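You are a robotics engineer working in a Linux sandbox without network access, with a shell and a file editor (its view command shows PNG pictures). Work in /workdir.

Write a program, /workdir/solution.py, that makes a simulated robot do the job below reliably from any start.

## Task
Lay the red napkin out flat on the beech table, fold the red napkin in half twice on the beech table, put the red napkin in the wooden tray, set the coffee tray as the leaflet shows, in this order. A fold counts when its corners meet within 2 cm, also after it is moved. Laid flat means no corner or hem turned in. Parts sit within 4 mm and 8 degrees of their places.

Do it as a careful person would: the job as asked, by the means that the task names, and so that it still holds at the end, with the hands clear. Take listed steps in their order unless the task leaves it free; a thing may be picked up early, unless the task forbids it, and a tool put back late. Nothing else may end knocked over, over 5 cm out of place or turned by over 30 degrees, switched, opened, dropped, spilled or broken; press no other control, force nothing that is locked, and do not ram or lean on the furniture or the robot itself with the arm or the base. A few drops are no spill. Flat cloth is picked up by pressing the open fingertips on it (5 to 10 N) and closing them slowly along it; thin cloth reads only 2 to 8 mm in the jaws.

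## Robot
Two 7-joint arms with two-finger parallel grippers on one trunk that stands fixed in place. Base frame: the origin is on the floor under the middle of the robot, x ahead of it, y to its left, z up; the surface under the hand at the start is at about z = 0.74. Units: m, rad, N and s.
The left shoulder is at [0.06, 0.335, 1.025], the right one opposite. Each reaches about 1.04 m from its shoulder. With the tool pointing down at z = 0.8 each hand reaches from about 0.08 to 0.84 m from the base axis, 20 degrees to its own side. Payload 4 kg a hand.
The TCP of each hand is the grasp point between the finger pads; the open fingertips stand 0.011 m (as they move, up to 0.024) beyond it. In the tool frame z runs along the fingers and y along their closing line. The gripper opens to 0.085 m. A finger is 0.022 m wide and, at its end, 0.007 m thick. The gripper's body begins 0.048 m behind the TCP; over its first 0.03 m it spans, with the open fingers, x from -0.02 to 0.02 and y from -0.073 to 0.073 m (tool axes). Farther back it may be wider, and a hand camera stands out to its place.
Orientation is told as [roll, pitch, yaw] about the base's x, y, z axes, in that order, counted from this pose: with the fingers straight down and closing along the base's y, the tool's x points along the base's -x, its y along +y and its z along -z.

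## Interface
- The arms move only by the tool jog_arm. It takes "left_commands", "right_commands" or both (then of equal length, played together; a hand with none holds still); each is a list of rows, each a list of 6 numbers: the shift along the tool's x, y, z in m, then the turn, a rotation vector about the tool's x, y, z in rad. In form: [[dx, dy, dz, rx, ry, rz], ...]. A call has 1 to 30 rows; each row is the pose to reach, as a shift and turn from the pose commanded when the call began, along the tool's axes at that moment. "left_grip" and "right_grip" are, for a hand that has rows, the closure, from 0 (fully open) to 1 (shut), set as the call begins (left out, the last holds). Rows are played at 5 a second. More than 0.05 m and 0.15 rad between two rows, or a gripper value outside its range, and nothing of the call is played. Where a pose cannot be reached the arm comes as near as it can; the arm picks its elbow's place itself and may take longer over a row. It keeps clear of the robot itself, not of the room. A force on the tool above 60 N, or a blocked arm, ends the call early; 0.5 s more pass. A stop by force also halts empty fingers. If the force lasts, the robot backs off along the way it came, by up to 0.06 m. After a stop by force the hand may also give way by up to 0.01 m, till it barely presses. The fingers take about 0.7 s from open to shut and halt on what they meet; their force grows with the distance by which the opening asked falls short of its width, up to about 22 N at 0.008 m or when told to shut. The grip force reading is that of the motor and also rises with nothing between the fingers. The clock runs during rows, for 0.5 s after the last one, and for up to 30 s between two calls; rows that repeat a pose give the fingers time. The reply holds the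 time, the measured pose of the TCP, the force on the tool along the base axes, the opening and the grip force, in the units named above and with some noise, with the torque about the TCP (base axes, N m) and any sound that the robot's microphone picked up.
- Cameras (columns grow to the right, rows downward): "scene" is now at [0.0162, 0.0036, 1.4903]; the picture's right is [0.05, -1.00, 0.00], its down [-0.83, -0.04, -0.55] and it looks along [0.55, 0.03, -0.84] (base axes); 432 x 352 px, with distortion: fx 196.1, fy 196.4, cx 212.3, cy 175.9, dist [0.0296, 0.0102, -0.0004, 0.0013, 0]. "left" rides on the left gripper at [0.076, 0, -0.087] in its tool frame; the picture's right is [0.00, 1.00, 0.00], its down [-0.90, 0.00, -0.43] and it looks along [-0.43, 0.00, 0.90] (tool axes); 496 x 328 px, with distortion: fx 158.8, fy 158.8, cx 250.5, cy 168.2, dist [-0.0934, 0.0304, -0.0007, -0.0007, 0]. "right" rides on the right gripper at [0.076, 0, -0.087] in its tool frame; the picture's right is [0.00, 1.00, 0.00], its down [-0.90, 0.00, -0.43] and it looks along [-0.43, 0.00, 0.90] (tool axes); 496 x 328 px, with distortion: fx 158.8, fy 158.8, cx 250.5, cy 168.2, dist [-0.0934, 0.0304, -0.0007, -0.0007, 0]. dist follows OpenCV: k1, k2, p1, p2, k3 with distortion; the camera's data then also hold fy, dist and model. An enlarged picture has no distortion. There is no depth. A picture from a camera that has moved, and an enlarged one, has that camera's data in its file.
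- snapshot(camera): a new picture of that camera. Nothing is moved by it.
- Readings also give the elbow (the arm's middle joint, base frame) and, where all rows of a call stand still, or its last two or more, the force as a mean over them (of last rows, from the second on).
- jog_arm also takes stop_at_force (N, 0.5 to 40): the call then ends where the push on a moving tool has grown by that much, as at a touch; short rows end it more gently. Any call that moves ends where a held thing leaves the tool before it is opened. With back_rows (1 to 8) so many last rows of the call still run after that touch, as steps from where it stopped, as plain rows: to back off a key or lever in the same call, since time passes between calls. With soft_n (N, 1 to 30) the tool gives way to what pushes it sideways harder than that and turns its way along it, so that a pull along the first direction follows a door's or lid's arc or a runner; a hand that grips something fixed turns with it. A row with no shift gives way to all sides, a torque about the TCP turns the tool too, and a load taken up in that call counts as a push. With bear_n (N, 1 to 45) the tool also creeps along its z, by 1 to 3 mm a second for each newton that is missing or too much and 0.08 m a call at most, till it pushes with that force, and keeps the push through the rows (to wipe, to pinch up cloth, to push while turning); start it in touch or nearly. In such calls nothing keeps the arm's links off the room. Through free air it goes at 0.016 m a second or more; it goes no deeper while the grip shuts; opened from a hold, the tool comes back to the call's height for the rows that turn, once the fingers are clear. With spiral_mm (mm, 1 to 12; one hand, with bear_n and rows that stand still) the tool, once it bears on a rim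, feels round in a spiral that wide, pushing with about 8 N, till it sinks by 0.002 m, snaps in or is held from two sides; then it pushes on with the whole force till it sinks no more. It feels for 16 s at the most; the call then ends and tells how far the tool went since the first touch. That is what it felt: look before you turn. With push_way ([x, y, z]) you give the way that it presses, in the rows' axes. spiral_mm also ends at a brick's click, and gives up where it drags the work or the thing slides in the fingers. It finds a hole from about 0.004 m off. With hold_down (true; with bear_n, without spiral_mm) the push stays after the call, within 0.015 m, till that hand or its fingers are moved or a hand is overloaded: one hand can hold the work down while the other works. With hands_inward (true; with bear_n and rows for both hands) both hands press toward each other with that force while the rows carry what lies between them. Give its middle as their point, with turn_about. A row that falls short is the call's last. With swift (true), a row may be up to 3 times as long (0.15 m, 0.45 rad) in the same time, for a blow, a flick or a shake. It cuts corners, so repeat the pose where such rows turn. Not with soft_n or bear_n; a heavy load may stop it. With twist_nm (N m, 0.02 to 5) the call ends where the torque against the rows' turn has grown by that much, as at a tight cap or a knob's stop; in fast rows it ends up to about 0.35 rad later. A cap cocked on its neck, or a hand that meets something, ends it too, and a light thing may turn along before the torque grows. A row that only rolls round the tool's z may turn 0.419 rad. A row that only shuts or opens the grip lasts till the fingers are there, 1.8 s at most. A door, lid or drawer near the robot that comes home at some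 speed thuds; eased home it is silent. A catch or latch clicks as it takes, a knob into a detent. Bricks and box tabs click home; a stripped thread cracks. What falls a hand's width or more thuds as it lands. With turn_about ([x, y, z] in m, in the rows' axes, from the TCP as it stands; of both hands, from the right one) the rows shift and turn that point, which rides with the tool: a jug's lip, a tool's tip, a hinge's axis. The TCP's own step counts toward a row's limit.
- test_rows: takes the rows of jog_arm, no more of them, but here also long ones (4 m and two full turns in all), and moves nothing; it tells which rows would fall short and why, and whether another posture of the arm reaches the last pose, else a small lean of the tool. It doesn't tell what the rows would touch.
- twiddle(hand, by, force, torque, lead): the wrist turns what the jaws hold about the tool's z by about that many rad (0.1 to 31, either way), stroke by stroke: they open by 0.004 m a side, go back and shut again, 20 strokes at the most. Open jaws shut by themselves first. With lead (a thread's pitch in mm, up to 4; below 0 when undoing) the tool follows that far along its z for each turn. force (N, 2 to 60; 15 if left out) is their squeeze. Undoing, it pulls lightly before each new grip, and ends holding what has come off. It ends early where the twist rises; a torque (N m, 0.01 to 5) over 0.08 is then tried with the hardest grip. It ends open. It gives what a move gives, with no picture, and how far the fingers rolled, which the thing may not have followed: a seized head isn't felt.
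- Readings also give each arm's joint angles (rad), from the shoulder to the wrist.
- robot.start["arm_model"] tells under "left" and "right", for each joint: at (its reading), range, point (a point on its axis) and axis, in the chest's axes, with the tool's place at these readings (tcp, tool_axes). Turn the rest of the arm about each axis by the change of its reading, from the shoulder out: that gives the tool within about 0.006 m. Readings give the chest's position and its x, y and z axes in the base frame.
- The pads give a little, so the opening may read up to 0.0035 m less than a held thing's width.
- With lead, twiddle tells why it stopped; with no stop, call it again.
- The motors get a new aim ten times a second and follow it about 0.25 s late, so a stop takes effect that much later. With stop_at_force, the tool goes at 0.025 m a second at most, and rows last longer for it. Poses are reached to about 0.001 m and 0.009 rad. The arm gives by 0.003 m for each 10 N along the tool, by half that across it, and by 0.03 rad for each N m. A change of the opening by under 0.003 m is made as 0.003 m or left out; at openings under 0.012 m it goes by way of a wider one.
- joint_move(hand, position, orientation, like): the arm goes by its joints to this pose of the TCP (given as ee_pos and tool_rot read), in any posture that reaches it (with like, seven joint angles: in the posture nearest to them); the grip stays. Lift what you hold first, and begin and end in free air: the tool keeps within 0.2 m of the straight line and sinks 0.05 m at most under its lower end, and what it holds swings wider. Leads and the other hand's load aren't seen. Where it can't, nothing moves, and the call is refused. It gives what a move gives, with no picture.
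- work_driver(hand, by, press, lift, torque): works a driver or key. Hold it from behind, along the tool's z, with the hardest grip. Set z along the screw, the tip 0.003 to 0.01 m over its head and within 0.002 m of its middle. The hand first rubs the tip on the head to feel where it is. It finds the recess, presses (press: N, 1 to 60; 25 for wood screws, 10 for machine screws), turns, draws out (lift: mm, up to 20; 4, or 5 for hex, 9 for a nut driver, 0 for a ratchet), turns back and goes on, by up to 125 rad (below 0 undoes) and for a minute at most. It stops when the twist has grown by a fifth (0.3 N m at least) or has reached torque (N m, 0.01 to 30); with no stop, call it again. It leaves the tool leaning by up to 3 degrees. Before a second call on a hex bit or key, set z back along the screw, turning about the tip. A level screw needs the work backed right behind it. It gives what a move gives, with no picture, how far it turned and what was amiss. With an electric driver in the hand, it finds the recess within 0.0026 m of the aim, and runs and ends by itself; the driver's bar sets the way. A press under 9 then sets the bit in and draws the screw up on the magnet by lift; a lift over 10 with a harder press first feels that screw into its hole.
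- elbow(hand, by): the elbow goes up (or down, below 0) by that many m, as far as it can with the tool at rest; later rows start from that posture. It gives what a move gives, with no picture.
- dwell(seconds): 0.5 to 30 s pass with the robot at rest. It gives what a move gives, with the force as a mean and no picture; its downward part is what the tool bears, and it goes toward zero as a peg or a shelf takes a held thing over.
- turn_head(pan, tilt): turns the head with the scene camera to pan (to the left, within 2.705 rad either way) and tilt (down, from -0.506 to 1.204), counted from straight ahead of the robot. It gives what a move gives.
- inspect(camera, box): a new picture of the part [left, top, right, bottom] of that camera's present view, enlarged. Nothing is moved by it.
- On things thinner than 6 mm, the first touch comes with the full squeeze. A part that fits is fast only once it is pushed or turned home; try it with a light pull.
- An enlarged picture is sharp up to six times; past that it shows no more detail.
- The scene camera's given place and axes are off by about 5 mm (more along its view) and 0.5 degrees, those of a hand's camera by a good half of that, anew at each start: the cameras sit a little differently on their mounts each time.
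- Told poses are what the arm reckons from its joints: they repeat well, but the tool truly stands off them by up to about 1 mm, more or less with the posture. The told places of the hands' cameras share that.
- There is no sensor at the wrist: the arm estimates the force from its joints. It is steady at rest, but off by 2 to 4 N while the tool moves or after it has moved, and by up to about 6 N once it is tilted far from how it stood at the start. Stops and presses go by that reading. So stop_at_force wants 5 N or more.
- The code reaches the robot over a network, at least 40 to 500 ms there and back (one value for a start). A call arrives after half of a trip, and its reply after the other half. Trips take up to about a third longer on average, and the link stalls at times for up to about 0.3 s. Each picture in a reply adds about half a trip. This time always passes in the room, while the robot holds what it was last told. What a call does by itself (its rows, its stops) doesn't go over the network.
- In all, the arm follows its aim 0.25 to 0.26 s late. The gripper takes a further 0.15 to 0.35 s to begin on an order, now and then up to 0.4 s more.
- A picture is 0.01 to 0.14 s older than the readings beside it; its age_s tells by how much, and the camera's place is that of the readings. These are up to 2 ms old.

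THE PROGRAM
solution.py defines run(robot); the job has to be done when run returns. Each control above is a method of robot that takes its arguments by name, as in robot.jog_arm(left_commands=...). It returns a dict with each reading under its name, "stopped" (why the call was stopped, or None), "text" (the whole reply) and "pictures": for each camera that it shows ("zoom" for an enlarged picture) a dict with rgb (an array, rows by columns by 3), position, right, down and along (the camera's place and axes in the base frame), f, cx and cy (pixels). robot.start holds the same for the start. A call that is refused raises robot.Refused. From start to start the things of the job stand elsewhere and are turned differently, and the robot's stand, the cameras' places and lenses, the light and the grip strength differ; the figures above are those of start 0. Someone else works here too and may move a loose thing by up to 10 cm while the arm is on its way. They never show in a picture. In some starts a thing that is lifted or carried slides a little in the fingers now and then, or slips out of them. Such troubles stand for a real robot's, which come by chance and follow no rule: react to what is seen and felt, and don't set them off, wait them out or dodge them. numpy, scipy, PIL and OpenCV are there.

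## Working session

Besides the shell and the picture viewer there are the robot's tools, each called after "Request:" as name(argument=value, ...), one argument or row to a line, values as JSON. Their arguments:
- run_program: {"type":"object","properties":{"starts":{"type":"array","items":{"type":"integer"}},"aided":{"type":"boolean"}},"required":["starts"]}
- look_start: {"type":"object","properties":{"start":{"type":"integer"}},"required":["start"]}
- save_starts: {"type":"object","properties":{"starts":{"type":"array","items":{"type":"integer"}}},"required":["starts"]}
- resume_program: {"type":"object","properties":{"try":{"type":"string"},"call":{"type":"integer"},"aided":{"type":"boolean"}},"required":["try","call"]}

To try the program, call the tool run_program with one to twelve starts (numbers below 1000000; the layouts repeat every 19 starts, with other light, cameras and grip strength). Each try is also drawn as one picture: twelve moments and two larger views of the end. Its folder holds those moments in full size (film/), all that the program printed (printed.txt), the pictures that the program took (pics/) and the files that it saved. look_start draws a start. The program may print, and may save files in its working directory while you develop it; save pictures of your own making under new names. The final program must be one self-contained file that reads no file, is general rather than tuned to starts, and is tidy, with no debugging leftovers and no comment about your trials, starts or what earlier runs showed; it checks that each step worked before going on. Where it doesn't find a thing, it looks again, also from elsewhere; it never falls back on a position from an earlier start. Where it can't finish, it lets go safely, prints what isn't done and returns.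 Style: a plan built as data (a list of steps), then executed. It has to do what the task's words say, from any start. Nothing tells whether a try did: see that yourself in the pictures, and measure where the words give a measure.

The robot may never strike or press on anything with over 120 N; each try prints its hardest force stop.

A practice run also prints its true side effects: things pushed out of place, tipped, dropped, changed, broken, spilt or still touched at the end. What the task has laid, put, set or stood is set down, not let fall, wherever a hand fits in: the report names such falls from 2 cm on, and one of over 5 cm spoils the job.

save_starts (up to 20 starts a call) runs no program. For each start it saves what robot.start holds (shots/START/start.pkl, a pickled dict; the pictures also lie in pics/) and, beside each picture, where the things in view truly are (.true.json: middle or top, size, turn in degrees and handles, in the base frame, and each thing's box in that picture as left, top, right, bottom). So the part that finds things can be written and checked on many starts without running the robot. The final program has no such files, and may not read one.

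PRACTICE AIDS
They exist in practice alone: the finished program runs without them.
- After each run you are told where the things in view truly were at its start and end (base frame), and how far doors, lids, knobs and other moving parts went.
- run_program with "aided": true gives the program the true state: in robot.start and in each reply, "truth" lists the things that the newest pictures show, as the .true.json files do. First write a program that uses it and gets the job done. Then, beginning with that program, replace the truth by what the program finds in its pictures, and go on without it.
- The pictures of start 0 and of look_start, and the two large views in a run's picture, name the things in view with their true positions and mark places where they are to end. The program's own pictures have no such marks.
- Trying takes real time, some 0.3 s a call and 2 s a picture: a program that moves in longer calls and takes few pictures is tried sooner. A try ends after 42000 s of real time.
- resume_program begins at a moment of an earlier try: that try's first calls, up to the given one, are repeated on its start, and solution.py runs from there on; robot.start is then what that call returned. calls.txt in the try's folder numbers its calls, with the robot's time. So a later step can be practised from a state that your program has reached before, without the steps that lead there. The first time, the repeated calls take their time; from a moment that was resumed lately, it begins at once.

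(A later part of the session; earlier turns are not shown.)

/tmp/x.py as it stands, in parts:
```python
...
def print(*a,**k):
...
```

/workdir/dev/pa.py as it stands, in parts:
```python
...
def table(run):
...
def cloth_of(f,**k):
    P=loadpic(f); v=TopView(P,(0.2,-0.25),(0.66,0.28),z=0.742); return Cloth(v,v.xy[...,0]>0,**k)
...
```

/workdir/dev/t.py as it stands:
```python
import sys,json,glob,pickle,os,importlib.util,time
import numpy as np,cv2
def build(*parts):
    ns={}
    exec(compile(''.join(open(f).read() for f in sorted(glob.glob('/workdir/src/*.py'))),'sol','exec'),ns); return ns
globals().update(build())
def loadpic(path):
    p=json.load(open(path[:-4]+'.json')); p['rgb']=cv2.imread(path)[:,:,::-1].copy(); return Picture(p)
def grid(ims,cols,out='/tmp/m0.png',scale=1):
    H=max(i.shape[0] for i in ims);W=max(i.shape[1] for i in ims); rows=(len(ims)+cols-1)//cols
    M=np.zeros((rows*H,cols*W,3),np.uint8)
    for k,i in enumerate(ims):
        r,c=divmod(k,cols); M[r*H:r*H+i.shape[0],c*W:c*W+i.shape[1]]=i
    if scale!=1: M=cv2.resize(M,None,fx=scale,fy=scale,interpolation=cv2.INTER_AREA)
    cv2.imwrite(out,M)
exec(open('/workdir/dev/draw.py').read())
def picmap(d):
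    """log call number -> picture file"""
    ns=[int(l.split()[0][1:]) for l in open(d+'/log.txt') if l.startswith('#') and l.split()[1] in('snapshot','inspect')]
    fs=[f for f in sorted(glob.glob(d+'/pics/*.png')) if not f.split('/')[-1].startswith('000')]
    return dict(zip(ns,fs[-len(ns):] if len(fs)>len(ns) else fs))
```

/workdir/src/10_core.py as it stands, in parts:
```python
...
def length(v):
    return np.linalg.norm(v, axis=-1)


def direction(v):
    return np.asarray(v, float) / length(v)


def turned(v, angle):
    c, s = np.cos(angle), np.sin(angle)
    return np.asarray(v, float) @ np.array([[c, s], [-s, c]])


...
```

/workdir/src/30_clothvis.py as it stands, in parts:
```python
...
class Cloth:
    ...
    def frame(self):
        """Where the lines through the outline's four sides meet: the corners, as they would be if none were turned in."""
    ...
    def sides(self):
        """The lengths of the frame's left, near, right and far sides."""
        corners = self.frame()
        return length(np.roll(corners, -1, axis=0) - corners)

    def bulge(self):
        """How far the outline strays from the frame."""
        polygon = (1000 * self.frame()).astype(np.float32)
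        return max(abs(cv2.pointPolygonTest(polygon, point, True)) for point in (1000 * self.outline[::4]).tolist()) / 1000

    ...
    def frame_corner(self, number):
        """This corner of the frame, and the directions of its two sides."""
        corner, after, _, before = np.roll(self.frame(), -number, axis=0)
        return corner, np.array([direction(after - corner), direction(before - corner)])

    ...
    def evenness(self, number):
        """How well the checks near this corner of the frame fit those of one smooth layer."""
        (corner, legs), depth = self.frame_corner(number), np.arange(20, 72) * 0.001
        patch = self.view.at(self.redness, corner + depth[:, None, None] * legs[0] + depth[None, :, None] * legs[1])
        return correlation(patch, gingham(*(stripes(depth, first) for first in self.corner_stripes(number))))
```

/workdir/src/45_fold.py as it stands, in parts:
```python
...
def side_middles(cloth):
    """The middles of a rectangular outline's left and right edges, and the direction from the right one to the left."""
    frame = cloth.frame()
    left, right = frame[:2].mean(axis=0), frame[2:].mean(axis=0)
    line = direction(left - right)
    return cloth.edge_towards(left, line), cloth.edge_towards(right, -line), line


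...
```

```bash
cd /workdir; R=0.18 python3 dev/zq.py 052 4 400 120:18 120:19 121:09 121:10 124:10 124:11 145:07 145:08 125:24 125:25 135:07 135:08; grep -h -A1 "^LOOK" runs/052_start135/log.txt | sed -n 16,26p | cut -c1-220
```

```text
LOOK 06 call 78 t 137.0 area 0.988 hem 0.93 sides [.288,.295,.292,.293] bulge 0.004 blunt [-1,3,3,-2] corners [([.517,.145],.91,0),([.223,.143],.92,1),([.224,-.145],.94,0),([.521,-.149],.95,1)]
TRUE 06 0.97 0.749 [[.226,-.145,.741],[.222,.142,.747],[.514,.144,.745],[.52,-.149,.742]] [287,292,293,294,408,416]
--
LOOK 07 call 90 t 162.5 area 0.303 hem 0.40 sides [.249,.106,.195,.146] bulge 0.026 blunt [12,16,19,-11] corners [([.239,.022],.88,1)]
TRUE 07 0.31 0.773 [[.339,-.152,.75],[.237,.021,.748],[.376,-.103,.742],[.312,-.141,.741]] [29,61,74,178,186,200]
--
LOOK 08 call 91 t 162.5 area 0.303 hem 0.40 sides [.249,.106,.195,.145] bulge 0.026 blunt [11,15,19,-11] corners [([.239,.022],.88,1)]
TRUE 08 0.31 0.773 [[.339,-.152,.75],[.237,.021,.748],[.376,-.103,.742],[.312,-.141,.741]] [29,61,74,178,186,200]
--
LOOK 09 call 105 t 194.2 area 0.561 hem 0.59 sides [.219,.224,.15,.315] bulge 0.027 blunt [-13,1,3,19] corners [([.455,.158],.88,1),([.277,.073],.93,0)]
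TRUE 09 0.55 0.759 [[.433,-.114,.749],[.455,.159,.742],[.277,.074,.741],[.397,-.142,.741]] [45,197,244,247,273,306]
```

View /tmp/m0.png

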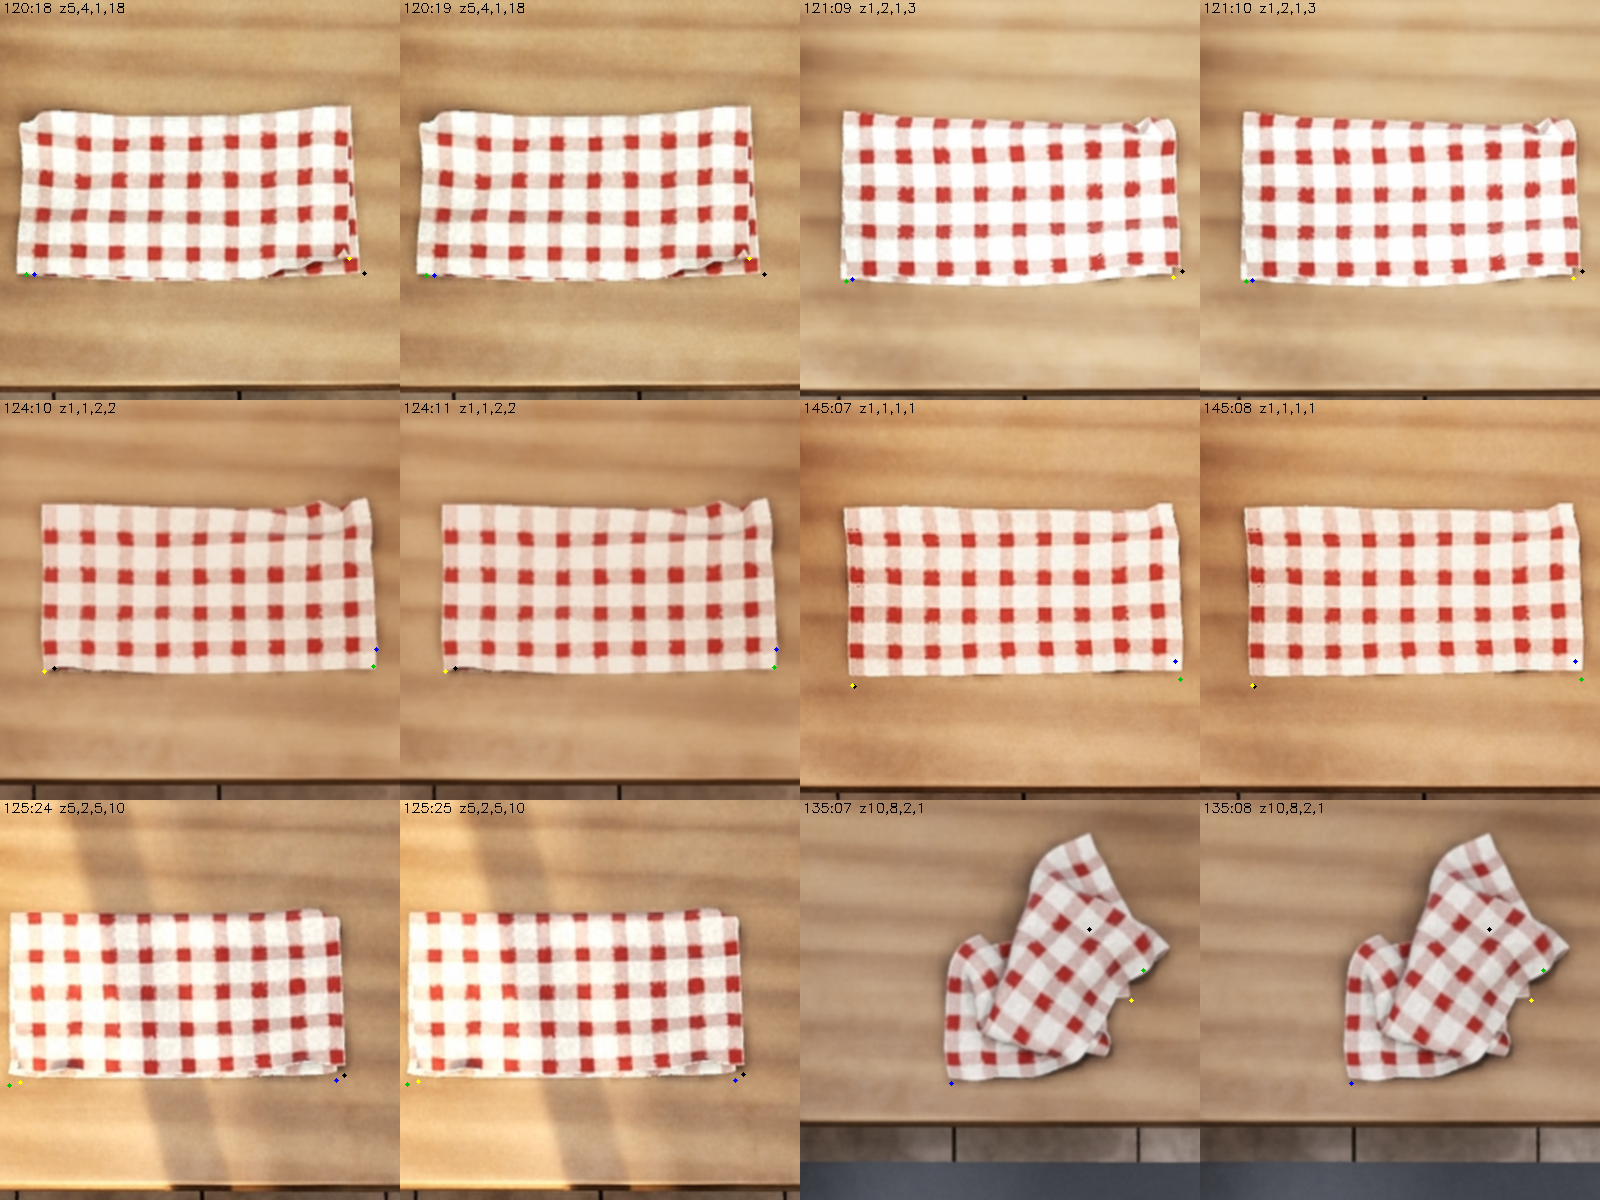

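```bash
cd /workdir; R=0.115 python3 dev/zq.py 052 4 380 120:21 121:12 121:25 122:15 124:12 125:11 125:27 132:15 133:15 137:20 145:10 148:12; cat dev/pl.py; cat dev/pg.py
```

```text
exec(open('/workdir/dev/pa.py').read().rsplit("if __name__",1)[0])
for run in sys.argv[1:]:
    for e in table(run):
        way=unit(e['yaw']+np.pi/2); way*=-np.sign(way[1]); hem=e['hem0']; low,high=hem-(0.13,0.06),hem+(0.13,0.2); fw=turned(way,np.pi/2)
        v=TopView(loadpic(e['pics'][-1]),low,high,z=TABLE_Z+0.002); c=Cloth(v,v.xy[...,0]>0)
        h=hem_beside_jaws(v,hem,way); tint=cloth_tones(v)[1]; steps=np.arange(-30,31)*0.001
        def side(sg):
            e0=h+sg*0.074*fw; pl=e0+steps[:,None,None]*sg*fw-np.linspace(0.004,0.018,14)[:,None]*way
            r=ndimage.gaussian_filter1d(v.at(tint,pl).mean(axis=1),2,order=1); return e0+steps[np.argmax(r*(np.abs(steps)<0.02))]*sg*fw
        near,far=side(-1),side(1)
        tops=cloth_of(e['flat']).corner_stripes(0)
        b=cloth_of(e['before']); left,right,line=side_middles(b); fs=b.first_stripe(left-WATCH_ASIDE*fw,way,PIN_DEPTH)
        crease=np.median([(h-c.edge_towards(h+a*fw,-way))@way for a in(-0.04,0,0.04)])
        ro=1.4*(crease-CREASE_TO_HEM); sh=shortfall(c.first_stripe(h-WATCH_ASIDE*fw,-way,PIN_DEPTH),fs,ro)
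        lat=[-shortfall(c.first_stripe(near-d*way,fw,0.05),tops[0],0) for d in(0.075,0.095,0.125)]
        o='%7s width %d nearedge %3d rough %3d short %3d lat %s'%(e['name'],1000*(far-near)@fw,1000*(near-h)@fw,1000*ro,1000*sh,(1000*np.array(lat)).round().astype(int))
        if e['C'] is not None:
            C=e['C'][e['order']]; D=C-C[0]; D[:,:2]=np.c_[D[:,:2]@way,-D[:,:2]@fw]
            o+='  '+' '.join('%3d %3d %3d |'%tuple((1000*q).round()) for q in D[1:])
        print(o)
exec(open('/workdir/dev/t.py').read())
import re
def picmap(d):
    ns=[int(l.split()[0][1:]) for l in open(d+'/log.txt') if l.startswith('#') and l.split()[1] in('snapshot','inspect')]
    fs=[f for f in sorted(glob.glob(d+'/pics/*.png'),key=lambda f:int(f.split('/')[-1].split('_')[0])) if not f.split('/')[-1].startswith('000')]
    return dict(zip(ns,fs))
def events(run):
    for d in sorted(glob.glob(f'/workdir/runs/{run}_start*')):
        L=open(d+'/log.txt').read().split('\n'); pm=picmap(d)
        for i,l in enumerate(L):
            if l.startswith('HEM'):
                j=i
                while not L[j].startswith('TAKE'): j-=1
                ins=[int(x.split()[0][1:]) for x in L[j:i] if x.startswith('#') and x.split()[1]=='inspect']
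                sh=[float(x.split()[1]) for x in L[j:i] if x.startswith('SHORT')]
                k=i
                while not L[k].startswith('LOOK'): k+=1
                b=j
                while not L[b].startswith('LOOK'): b-=1
                h=[np.array(eval(x)) for x in l.split()[1:3]]
                yaw=float(re.search(r'\],(-?\d+),',L[j])[1])
                yield dict(name=d.split('start')[-1]+':'+L[k].split()[1],pics=[pm[n] for n in ins],short=sh,hem0=h[0],hem=h[1],yaw=np.radians(yaw),after=pm[int(L[k].split()[3])],before=pm[int(L[b].split()[3])])
if __name__=='__main__':
    ims=[]
    for e in events(sys.argv[1]):
        way=unit(e['yaw']+np.pi/2); way*=-np.sign(way[1]); hem=e['hem']; low,high=hem-(0.11,0.05),hem+(0.11,0.18)
        v=TopView(loadpic(e['pics'][0]),low,high,z=TABLE_Z+0.002); c=Cloth(v,v.xy[...,0]>0); fw=turned(way,np.pi/2)
        cr=[-(c.edge_towards(hem-0.147*way+a*fw,-way)-hem)@way for a in(-0.05,-0.025,0,0.025,0.05)]
        print(e['name'],e['short'],(1000*np.array(cr)).round(0))
        o=np.clip(v.rgb[...,::-1]-4,0,255).astype(np.uint8).copy(); cv2.circle(o,ip(v.pixel(hem)),2,(255,0,0),-1)
        cv2.putText(o,'%s %.0f %.0f'%(e['name'],e['short'][0],1000*np.median(cr)),(2,12),0,0.45,(0,0,0),1); ims.append(o)
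    grid(ims,8)
```

View /tmp/m0.png

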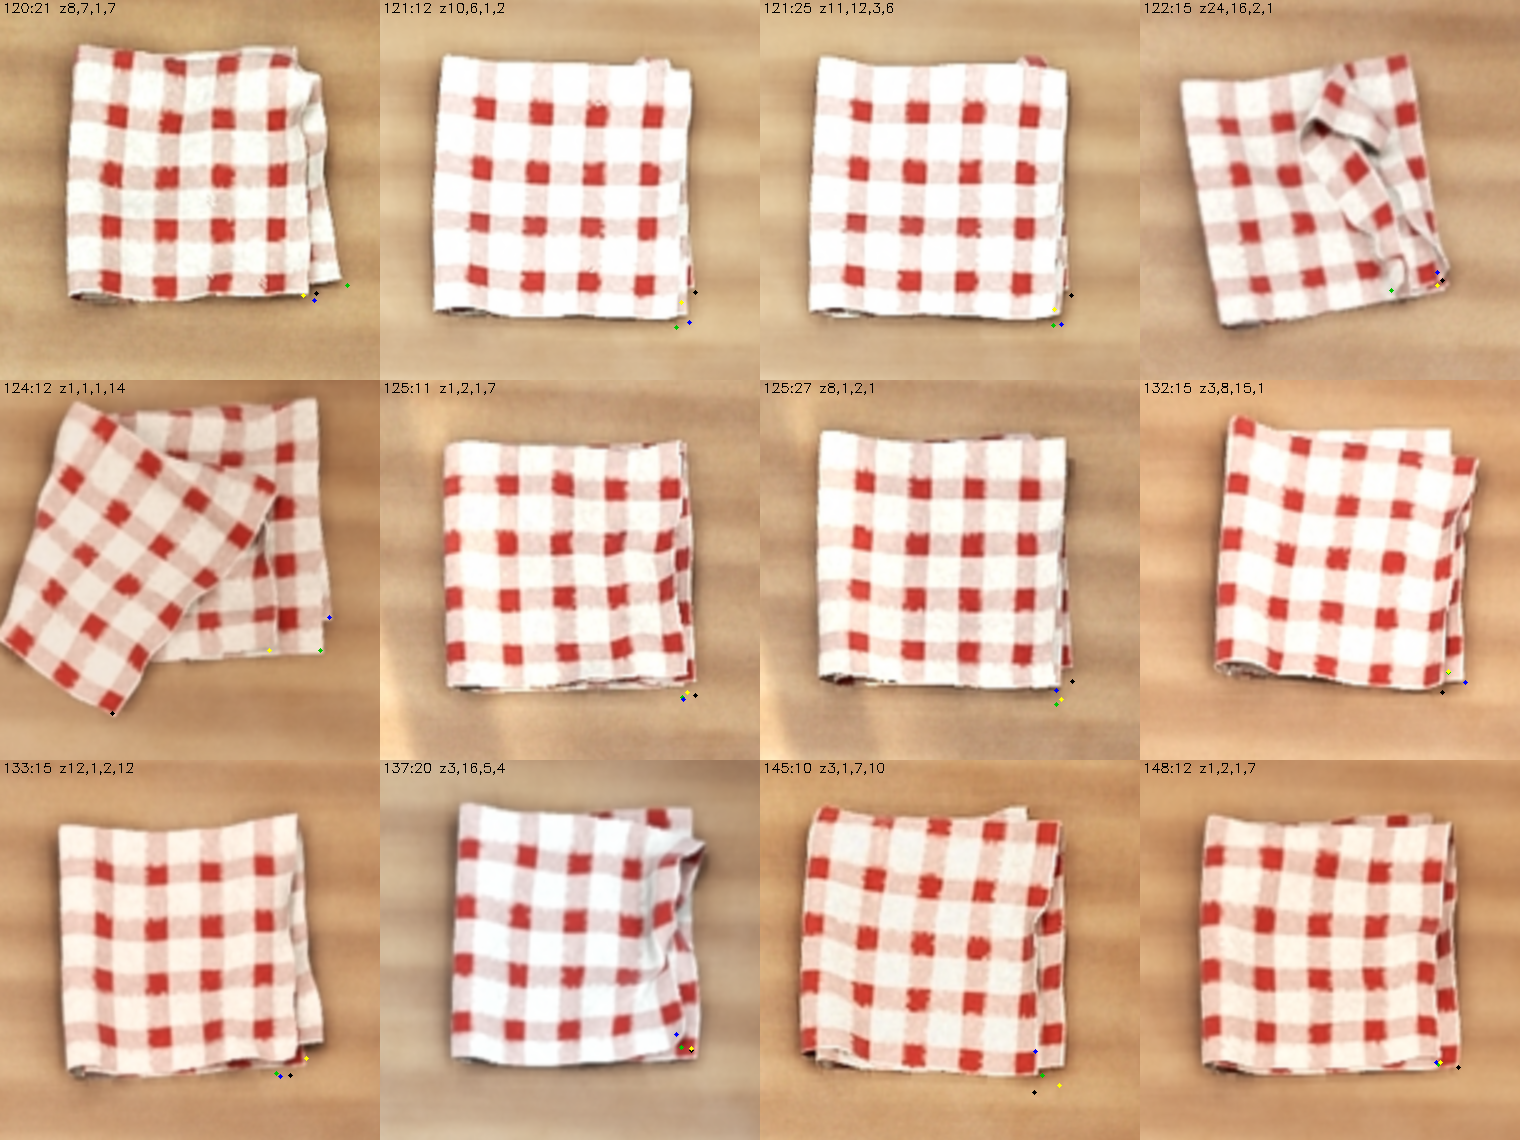

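```bash
cd /workdir; cat dev/pa.py; cat dev/pe.py | head -40
```

```text
"""page-held measures against the true outcome"""
exec(open('/workdir/dev/pg.py').read().split("if __name__")[0])
def table(run):
  for e in events(run):
    s,tag=e['name'].split(':'); L=open(f'/workdir/runs/{run}_start{s}/log.txt').read().split('\n')
    k=[i for i,l in enumerate(L) if l.startswith('LOOK '+tag)][0]
    T=[(i,l.split()) for i,l in enumerate(L[:k+2]) if l.startswith('TRUE')]
    e['C']=np.array(eval(T[-1][1][4])) if T else None
    fl=[(i,w) for i,w in T if float(w[2])>0.9]
    if T:
        C=np.array(eval(fl[-1][1][4])); c=C[:,:2]-C[:,:2].mean(0); e['order']=[int(np.argmax(c@v)) for v in((1,-1),(-1,-1),(-1,1),(1,1))]
        e['Cpage']=np.array(eval([w for i,w in T if w[1]=='page'][-1][4]))
    looks=[l for l in L[:k] if l.startswith('LOOK')]; pm=picmap(f'/workdir/runs/{run}_start{s}')
    e['flat']=pm[int([l for l in looks if float(l.split()[7])>0.85][-1].split()[3])]
    yield e
def cloth_of(f,**k):
    P=loadpic(f); v=TopView(P,(0.2,-0.25),(0.66,0.28),z=0.742); return Cloth(v,v.xy[...,0]>0,**k)
if __name__=='__main__':
  for run in sys.argv[1:]:
    for e in table(run):
        way=unit(e['yaw']+np.pi/2); way*=-np.sign(way[1]); hem=e['hem0']; low,high=hem-(0.13,0.06),hem+(0.13,0.2); fw=turned(way,np.pi/2)
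        v=TopView(loadpic(e['pics'][-1]),low,high,z=TABLE_Z+0.002); c=Cloth(v,v.xy[...,0]>0)
        ends=np.array([(c.edge_towards(hem+a*fw,way)-hem)@way for a in (-0.064,-0.05, 0.008, 0.021, 0.034, 0.047, 0.06)])
        h=hem+way*np.clip(np.percentile(ends[[0,2,3,4,5,6]],25),-0.02,0.02)
        b=cloth_of(e['before']); left,right,line=side_middles(b); fs=b.first_stripe(left-PAGE_ASIDE*fw,way,PIN_DEPTH)
        crease=np.array([(h-c.edge_towards(h+a*fw,-way))@way for a in(-0.05,0,0.05)])
        rough=0.002+1.4*(np.median(crease)-CREASE_TO_HEM)
        sh=[shortfall(c.first_stripe(h+a*fw,-way,PIN_DEPTH),fs,rough) for a in(-0.04,-0.005,0.04)]
        o='%7s ends %s crease %s short %s'%(e['name'],(1000*ends).round().astype(int),(1000*crease).round().astype(int),(1000*np.array(sh)).round().astype(int))
        if e['C'] is not None:
            C=e['C'][e['order']]; D=C-C[0]; D[:,:2]=np.c_[D[:,:2]@way,-D[:,:2]@fw]
            o+=' truehem %s'%((1000*(e['Cpage'][e['order']][:2,:2]-hem)@way).round().astype(int))+' '+' '.join('%3d %3d %3d |'%tuple((1000*q).round()) for q in D[1:])
        print(o)
exec(open('/workdir/dev/pa.py').read().rsplit("if __name__",1)[0])
def hem_edge(view,hem,way,asides):
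    steps=np.arange(-30,31)*0.001; fw=turned(way,np.pi/2)
    tint=cloth_tones(view)[1]
    prof=view.at(tint,hem+steps[:,None,None]*way+np.asarray(asides)[:,None]*fw).mean(axis=1)
    rise=ndimage.gaussian_filter1d(prof,2,order=1)
    k=np.argmax(rise*(np.abs(steps+0.003)<0.018))
    return steps[k],rise[k]
if __name__=='__main__':
  ims=[]
  for run in sys.argv[1:]:
    for e in table(run):
        way=unit(e['yaw']+np.pi/2); way*=-np.sign(way[1]); hem=e['hem0']; low,high=hem-(0.13,0.06),hem+(0.13,0.2); fw=turned(way,np.pi/2)
        v=TopView(loadpic(e['pics'][-1]),low,high,z=TABLE_Z+0.002); c=Cloth(v,v.xy[...,0]>0)
        bands=[np.arange(a,a+16)*0.001 for a in(-64,-50,25,45)]
        E=np.array([hem_edge(v,hem,way,b) for b in bands]); h=hem+way*np.median(E[:,0])
        b=cloth_of(e['before']); left,right,line=side_middles(b); fs=b.first_stripe(left-PAGE_ASIDE*fw,way,PIN_DEPTH)
        crease=np.array([(h-c.edge_towards(h+a*fw,-way))@way for a in(-0.05,0,0.05)])
        rough=0.002+1.4*(np.median(crease)-CREASE_TO_HEM)
        sh=[shortfall(c.first_stripe(h+a*fw,-way,PIN_DEPTH),fs,rough) for a in(-0.04,-0.005,0.04)]
        o='%7s edge %s rise %s crease %s short %s'%(e['name'],(1000*E[:,0]).round().astype(int),(1000*E[:,1]).round().astype(int),(1000*crease).round().astype(int),(1000*np.array(sh)).round().astype(int))
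        if e['C'] is not None:
            C=e['C'][e['order']]; D=C-C[0]; D[:,:2]=np.c_[D[:,:2]@way,-D[:,:2]@fw]
            o+=' truehem %s'%((1000*(e['Cpage'][e['order']][:2,:2]-hem)@way).round().astype(int))+' '+' '.join('%3d %3d %3d |'%tuple((1000*q).round()) for q in D[1:])
        print(o)
        im=np.clip(v.rgb[...,::-1]-4,0,255).astype(np.uint8).copy()
        for bd,(s,_) in zip(bands,E):
            for a in bd[::3]: cv2.circle(im,ip(v.pixel(hem+s*way+a*fw)),0,(0,255,0),-1)
        cv2.putText(im,e['name'],(2,42),0,0.45,(0,0,0),1); ims.append(im[30:230,20:240])
  grid(ims,7)
```

```bash
cd /workdir; python3 dev/pl.py 052; cat > dev/lat.py <<'EOF'
exec(open('/workdir/dev/pa.py').read().rsplit("if __name__",1)[0])
for run in sys.argv[1:]:
    for e in table(run):
        if e['C'] is None: continue
        b=cloth_of(e['before']); left,right,line=side_middles(b); F=b.frame(); way=-line; nearer=turned(line,np.pi/2)
        S=b.sides(); nearside=direction(F[2]-F[1])
        C=e['C'][e['order']]; D=C-C[0]; D[:,:2]=np.c_[D[:,:2]@way,D[:,:2]@nearer]
        # outermost near points
        def cn(k):
            c,legs=b.frame_corner(k); near=b.outline[length(b.outline-c)<0.03]; return (near@nearer).max()
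        print(run,'%7s'%e['name'],'sides',(1000*S).round().astype(int),'frame dn %3.0f'%(1000*(F[2]-F[1])@nearer),'outl dn %3.0f'%(1000*(cn(2)-cn(1))),'bulge %2.0f'%(1000*b.bulge()),'even',np.round([b.evenness(k) for k in range(4)],2),' '.join('%3d %3d %3d |'%tuple((1000*q).round()) for q in D[1:]))
EOF
python3 dev/lat.py 040 046 052
```

```text
 120:20 width 145 nearedge -69 rough   0 short  -2 lat [4 4 4]   -8   1   6 |  19  -5   8 |  -2   3   7 |
 121:11 width 141 nearedge -61 rough   7 short  -4 lat [14 13 13]    9  -6  -1 |   5  12   4 |  -3  14   8 |
 121:24 width 148 nearedge -61 rough   5 short  -4 lat [8 7 7]   10  -9  -3 |   4   9   6 |  -1  10   6 |
 122:14 width 145 nearedge -66 rough   3 short   0 lat [3 2 1]    2  -3   0 |   0  -7  14 | -30   2  26 |
 124:12 width 153 nearedge -75 rough -13 short   3 lat [16 12  3]   -5  20   0 | -36  20  13 | -131  58   0 |
 125:10 width 149 nearedge -67 rough   5 short   1 lat [3 3 4]    1   2   1 |   8  -1   0 |   3  -3   6 |
 125:26 width 136 nearedge -63 rough  13 short   3 lat [-4 -4 -6]   10  -5   1 |   3   6   0 |   0   8   8 |
 132:14 width 149 nearedge -70 rough  -4 short   0 lat [ 2  2 -1]    0   0   2 |  10   7   8 |  -5  12  16 |
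 133:14 width 144 nearedge -69 rough  -3 short  -2 lat [-1 -1 -1]    6  -1   1 |  15 -11  12 |  -1  -3  12 |
 137:19 width 147 nearedge -65 rough   0 short  -1 lat [3 2 1]    6   1   1 |   6   2   3 |  -3  -8  14 |
 145:09 width 147 nearedge -70 rough  -2 short  -3 lat [6 4 3]    4  15   2 |  14  21  10 |  -1  25   7 |
 148:11 width 149 nearedge -67 rough  -2 short  -3 lat [1 1 3]   -1   0   1 |  12   2   2 |   2   0   7 |
040   20:19 sides [147 294 148 293] frame dn   1 outl dn  -1 bulge  5 even [0.95 0.96 0.96 0.96]   1   1   1 |   2  -5   2 | -18   1  17 |
040   24:08 sides [151 301 151 294] frame dn  -0 outl dn  -2 bulge  4 even [0.91 0.95 0.96 0.94]   3   2   1 |   6  -2   7 | -15  -6  23 |
040   24:18 sides [148 300 148 296] frame dn   0 outl dn  -2 bulge  4 even [0.96 0.93 0.96 0.94]  -1  -1   2 |  -2   3   7 |  -7   4   7 |
040   27:09 sides [145 297 145 286] frame dn  -0 outl dn  -2 bulge  6 even [0.91 0.89 0.81 0.9 ]   0  -4   1 | -14  -7  29 | -22  -2  25 |
040   29:14 sides [149 290 147 295] frame dn  -1 outl dn  -6 bulge  7 even [0.93 0.9  0.94 0.95]   4   0   2 |   9 -10  -4 |  -8   3  17 |
040   35:11 sides [147 301 151 298] frame dn   2 outl dn  -0 bulge  5 even [0.94 0.96 0.96 0.96]   2   2   0 |  28  -5   9 | -29   1   6 |
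040   38:12 sides [146 298 143 290] frame dn  -2 outl dn   3 bulge  5 even [0.95 0.96 0.93 0.93]   1   2   0 |   0  -7  14 | -161  32   1 |
040   41:08 sides [150 301 152 289] frame dn   1 outl dn   3 bulge  7 even [0.96 0.95 0.91 0.94]  -2  -1   2 |   2  -5   7 |  -7  -2   6 |
040   45:09 sides [146 296 150 291] frame dn   2 outl dn   1 bulge  5 even [0.93 0.94 0.87 0.91]   4  -1   0 |   6  -4   2 |   2  -1   7 |
046  115:13 sides [152 298 152 299] frame dn  -0 outl dn  -0 bulge  4 even [0.94 0.95 0.92 0.89]  -1  -2  10 |  -4   0  13 | -27  12   6 |
046  116:24 sides [148 297 153 292] frame dn   3 outl dn  -1 bulge  7 even [0.93 0.95 0.92 0.89]  -3  -2   4 |  -9   6   4 | -18  10   2 |
046  117:14 sides [145 296 147 296] frame dn   1 outl dn  -2 bulge  4 even [0.9  0.85 0.9  0.92]   1   2   1 | -15   9   1 | -24  13   1 |
046  118:19 sides [148 306 149 300] frame dn   0 outl dn   1 bulge  4 even [0.97 0.93 0.85 0.95]  -4  -1   8 |   5 -11  15 | -16 -17  40 |
046  119:11 sides [143 299 154 297] frame dn   6 outl dn   2 bulge  7 even [0.76 0.91 0.93 0.88]  10  18   0 | -13  12   9 | -23  20   9 |
046  126:10 sides [147 299 153 296] frame dn   3 outl dn  -4 bulge  8 even [0.93 0.95 0.92 0.93]  -1  -2   4 | -12   5  11 | -25   9   7 |
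046  127:16 sides [151 303 151 297] frame dn  -0 outl dn   0 bulge  4 even [0.95 0.92 0.92 0.94]  -5   1   1 | -24  -1  10 |  -9   3  12 |
046  128:17 sides [148 299 148 296] frame dn   0 outl dn   0 bulge  4 even [0.96 0.96 0.94 0.96]   3  -1   0 |  27   1   5 | -159  10   0 |
046  129:08 sides [151 300 149 293] frame dn  -1 outl dn  -2 bulge  5 even [0.96 0.93 0.86 0.83]  -3  -8   0 |  -3  -3   1 |  -4 -17  12 |
046  129:25 sides [152 300 148 300] frame dn  -2 outl dn  -6 bulge  6 even [0.95 0.97 0.95 0.94]   4  -1   0 | -21  10   6 | -28   6   6 |
046  130:10 sides [151 298 148 294] frame dn  -1 outl dn   2 bulge  4 even [0.94 0.93 0.96 0.95]   3   2   2 |   5   4   3 |   4  -1   4 |
046  131:20 sides [148 306 151 301] frame dn   1 outl dn  -1 bulge  7 even [0.95 0.89 0.93 0.95]   8  -4   2 |   0 -11  20 |  -3  -8  17 |
052  120:20 sides [149 310 148 293] frame dn  -0 outl dn   3 bulge  7 even [0.9  0.93 0.89 0.92]  -8   1   6 |  19  -5   8 |  -2   3   7 |
052  121:11 sides [153 305 140 298] frame dn  -7 outl dn -10 bulge  8 even [0.95 0.95 0.86 0.91]   9  -6  -1 |   5  12   4 |  -3  14   8 |
052  121:24 sides [154 307 141 295] frame dn  -7 outl dn -14 bulge 15 even [0.95 0.9  0.85 0.92]  10  -9  -3 |   4   9   6 |  -1  10   6 |
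052  122:14 sides [145 294 146 293] frame dn   1 outl dn   1 bulge  6 even [0.9  0.84 0.92 0.95]   2  -3   0 |   0  -7  14 | -30   2  26 |
052  124:12 sides [152 302 144 295] frame dn  -5 outl dn  -3 bulge 11 even [0.96 0.94 0.94 0.87]  -5  20   0 | -36  20  13 | -131  59   0 |
052  125:10 sides [146 296 147 293] frame dn   1 outl dn   4 bulge  7 even [0.89 0.88 0.94 0.95]   1   2   1 |   8  -1   0 |   3  -3   6 |
052  125:26 sides [146 302 148 295] frame dn   1 outl dn   2 bulge  7 even [0.92 0.92 0.91 0.93]  10  -5   1 |   3   6   0 |   0   8   8 |
052  132:14 sides [147 297 147 291] frame dn   0 outl dn  -0 bulge  5 even [0.96 0.94 0.92 0.97]   0   0   2 |  10   7   8 |  -5  12  16 |
052  133:14 sides [146 296 147 292] frame dn   0 outl dn   2 bulge  6 even [0.94 0.82 0.95 0.95]   6  -1   1 |  15 -11  12 |  -1  -3  12 |
052  137:19 sides [151 299 148 294] frame dn  -1 outl dn  -1 bulge  8 even [0.94 0.94 0.93 0.94]   6   1   1 |   6   2   3 |  -3  -8  14 |
052  145:09 sides [154 301 143 297] frame dn  -5 outl dn  -4 bulge  7 even [0.96 0.96 0.93 0.89]   4  15   2 |  14  21  10 |  -1  25   7 |
052  148:11 sides [153 304 149 296] frame dn  -2 outl dn  -0 bulge  7 even [0.94 0.95 0.91 0.92]  -1   0   1 |  12   2   2 |   2   0   7 |
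```

```bash
cd /workdir; cat dev/fs.py | head -30; python3 dev/fs.py 052
```

```text
import re,sys,glob
for d in sorted(glob.glob('runs/%s_start*'%sys.argv[1])):
    L=open(d+'/log.txt').read().split('\n'); o=[]
    for i,l in enumerate(L):
        w=l.split()
        if l.startswith('LOOK'):
            t=L[i+1].split(); o.append('%s:%d/%s c%d'%(w[1],100*float(w[7]),t[2][1:] if t and t[0]=='TRUE' else '',l.count('([')))
        elif l.startswith('PLAN'): o.append('>'+('1' if w[2]=='1' else 'O' if 'OVER' in l else ('H' if w[4]=='True' else 'x')+('f' if w[6]=='1' else 'b')))
        elif l.startswith('TAKE') and ',0.0)' in l.replace(',0)',',0.0)').replace(',.0)',',0.0)'): o.append('s')
        elif l.startswith('NEAR False'): o.append('!')
        elif l.startswith('PRINT') and ('flat' in l or 'could' in l): o.append('[%s %s]'%(w[1],'FLAT' if 'done' in l else 'redo'))
    print(d[-3:],' '.join(o)); print()
120 01:22/.23 c1 >xf 02:51/.5 c1 >xf 03:42/.41 c1 >xf 04:39/.38 c2 >1 05:33/.33 c1 >xf 06:43/.43 c0 >xf 07:47/.48 c0 >xf 08:68/.67 c1 >Hb 09:69/.67 c0 >xf 10:92/.91 c1 s s ! 11:96/.95 c3 s 12:91/.91 c2 >O 13:81/.8 c2 s 14:82/.8 c2 >Hb 15:95/.94 c4 s s 16:98/.97 c3 [408 FLAT] 17:98/.97 c3 18:51/.52 c1 19:51/.52 c1 20:26/.27 c0 21:26/.27 c0 [493 redo] 22:26/.27 c0

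121 01:18/.18 c0 >1 02:23/.24 c2 >Hf 03:40/.37 c1 >xf 04:69/.66 c2 >Hb 05:96/.94 c3 s s 06:93/.92 c4 s s 07:101/.98 c4 [169 FLAT] 08:101/.98 c4 09:50/.5 c1 10:50/.5 c1 11:27/.26 c0 12:27/.26 c0 [257 redo] 13:27/.26 c0 >1 14:20/.21 c1 >1 15:36/.36 c2 >xf 16:54/.55 c1 >xf 17:94/.92 c2 >Hb 18:99/.96 c3 s s 19:100/.98 c2 s s 20:100/.99 c3 [440 FLAT] 21:100/.99 c3 22:51/.51 c2 23:51/.51 c2 24:26/.27 c0 25:26/.27 c0 [528 redo] 26:26/.27 c0

122 01:17/.18 c0 >xf 02:22/.22 c1 >xf 03:24/.25 c1 >xf 04:24/.24 c1 >1 05:42/.43 c0 >xf 06:89/.9 c3 s s ! 07:88/.89 c3 s 08:94/.96 c4 >Hf 09:98/.99 c4 s s 10:98/.99 c4 [282 FLAT] 11:98/.99 c4 12:49/.51 c3 13:49/.51 c3 14:23/.25 c0 15:23/.25 c0 [378 redo] 16:23/.25 c0 >1 17:24/.24 c0 >1 18:23/.24 c2 >1 19:23/.24 c1 >1 20:29/.31 c2 >xf 21:45/.45 c1

123 01:22/.22 c1 >xf 02:30/.3 c2 >xf 03:50/.49 c0 >Hb 04:67/.67 c3 >Hf 05:92/.91 c4 s s ! 06:95/.95 c4 s 07:97/.97 c4 >O 08:83/.79 c2 s 09:83/.81 c2 >Hb 10:94/.94 c3 s s 11:90/.91 c2 >Hf 12:90/.89 c2 >Hf 13:85/.85 c2 >Hb 14:81/.8 c0 >xf 15:48/.46 c3 >xf 16:59/.58 c3 >xf 17:55/.55 c2 >xf 18:43/.43 c2

124 01:22/.22 c0 >xf 02:33/.33 c0 >xf 03:47/.45 c1 >Hb 04:81/.8 c2 >Hf 05:94/.93 c3 s s 06:92/.91 c4 >Hb 07:96/.94 c3 s s 08:100/.98 c4 [248 FLAT] 09:100/.98 c4 10:51/.5 c2 11:51/.5 c2 12:32/.32 c1 [340 redo] 13:32/.32 c1 >xf 14:56/.54 c1 >xf 15:42/.41 c2 >xf 16:46/.46 c1 >1 17:37/.38 c0 >xf 18:72/.71 c3

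125 01:18/.18 c0 >1 02:29/.29 c0 >xf 03:57/.55 c1 >Hb 04:75/.74 c2 >Hf 05:97/.96 c3 s s 06:100/.99 c4 [174 FLAT] 07:100/.99 c4 08:50/.5 c4 09:50/.5 c4 10:25/.25 c1 11:25/.26 c1 12:25/.26 c1 [303 redo] 16:25/.26 c0 >1 17:20/.21 c1 >1 18:29/.3 c1 >xf 19:61/.6 c2 >Hb 20:73/.72 c2 >Hf 21:99/.98 c2 s s 22:100/.99 c4 [486 FLAT] 23:100/.99 c4 24:51/.52 c1 25:51/.52 c1 26:25/.26 c1 27:25/.26 c1 28:25/.26 c1

132 01:22/.23 c1 >xf 02:40/.38 c1 >xf 03:33/.32 c1 >xf 04:33/.33 c1 >1 05:37/.37 c1 >xf 06:36/.37 c1 >xf 07:60/.6 c2 >Hb 08:96/.94 c4 s s 09:94/.93 c4 s s 10:98/.96 c4 [281 FLAT] 11:98/.96 c4 12:50/.51 c2 13:50/.51 c2 14:25/.26 c2 15:25/.26 c2 [379 redo] 16:25/.26 c2 >xf 17:19/.19 c0 >1 18:26/.26 c1 >xf 19:32/.32 c1

133 01:21/.21 c0 >xf 02:45/.44 c1 >xf 03:47/.46 c1 >xf 04:47/.47 c1 >1 05:32/.32 c1 >xf 06:43/.46 c0 >Hf 07:68/.68 c2 >Hb 08:65/.65 c1 >Hf 09:93/.93 c4 s s 10:98/.98 c4 [304 FLAT] 11:98/.98 c4 12:50/.5 c3 13:50/.5 c3 14:25/.26 c0 15:25/.26 c0 [388 redo] 16:25/.26 c0 >1 17:32/.32 c1 >xf 18:23/.24 c1 >xf 19:26/.26 c0

135 01:19/.21 c2 >1 02:32/.32 c2 >xf 03:58/.57 c2 >Hb 04:89/.9 c4 s s 05:98/.97 c4 [137 FLAT] 06:98/.97 c4 07:30/.31 c1 [162 redo] 08:30/.31 c1 >xf 09:56/.55 c2 >xf 10:47/.47 c2 >xf 11:37/.36 c1 >1 12:38/.39 c1 >xf 13:72/.73 c1 >Hf 14:92/.92 c2 >Hf 15:95/.95 c3 s s 16:90/.9 c4 >O 17:84/.81 c2 s 18:84/.81 c2 >Hb 19:91/.9 c2 s s 20:50/.51 c4 >Hb 21:79/.79 c3 >Hf 22:95/.95 c3

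137 01:17/.17 c1 >xf 02:44/.41 c2 >xf 03:35/.34 c1 >xf 04:22/.22 c1 >1 05:34/.34 c1 >xf 06:44/.43 c1 >xf 07:35/.32 c2 >xf 08:36/.34 c2 >1 09:46/.46 c2 >xf 10:70/.68 c1 >xf 11:73/.7 c2 >Hb 12:85/.81 c3 >Hf 13:72/.7 c1 >Hf 14:95/.92 c3 s s 15:99/.95 c4 [431 FLAT] 16:99/.95 c4 17:51/.51 c4 18:51/.51 c4 19:25/.26 c1 20:25/.25 c1 [517 redo] 21:25/.25 c1

145 01:23/.22 c0 >xf 02:44/.42 c2 >Hb 03:97/.94 c3 s s 04:102/.98 c3 s s 05:102/.0 c4 [129 FLAT] 06:102/.0 c3 07:51/.49 c2 08:51/.49 c2 09:27/.28 c0 10:27/.28 c0 [223 redo] 11:27/.28 c0 >1 12:22/.22 c1 >1 13:39/.38 c1 >xf 14:70/.68 c2 >Hb 15:93/.91 c1 s s ! 16:96/.94 c2 s 17:99/.98 c2 >O 18:84/.82 c2 s 19:84/.81 c2 >Hb 20:46/.46 c0 >xf 21:48/.46 c2 >Hb 22:95/.92 c3

148 01:25/.24 c1 >xf 02:34/.32 c1 >xf 03:71/.67 c2 >Hb 04:90/.89 c4 >Hf 05:98/.95 c3 s s ! 06:100/.97 c2 s 07:101/.98 c3 [162 FLAT] 08:101/.98 c3 09:52/.5 c3 10:52/.5 c3 11:26/.26 c2 12:26/.26 c2 13:26/.26 c2 17:24/.25 c0 >1 18:24/.24 c0 >1 19:33/.33 c0 >xf 20:32/.33 c0 >xf 21:32/.31 c1 >xf 22:31/.3 c1 >1 23:33/.33 c1
```

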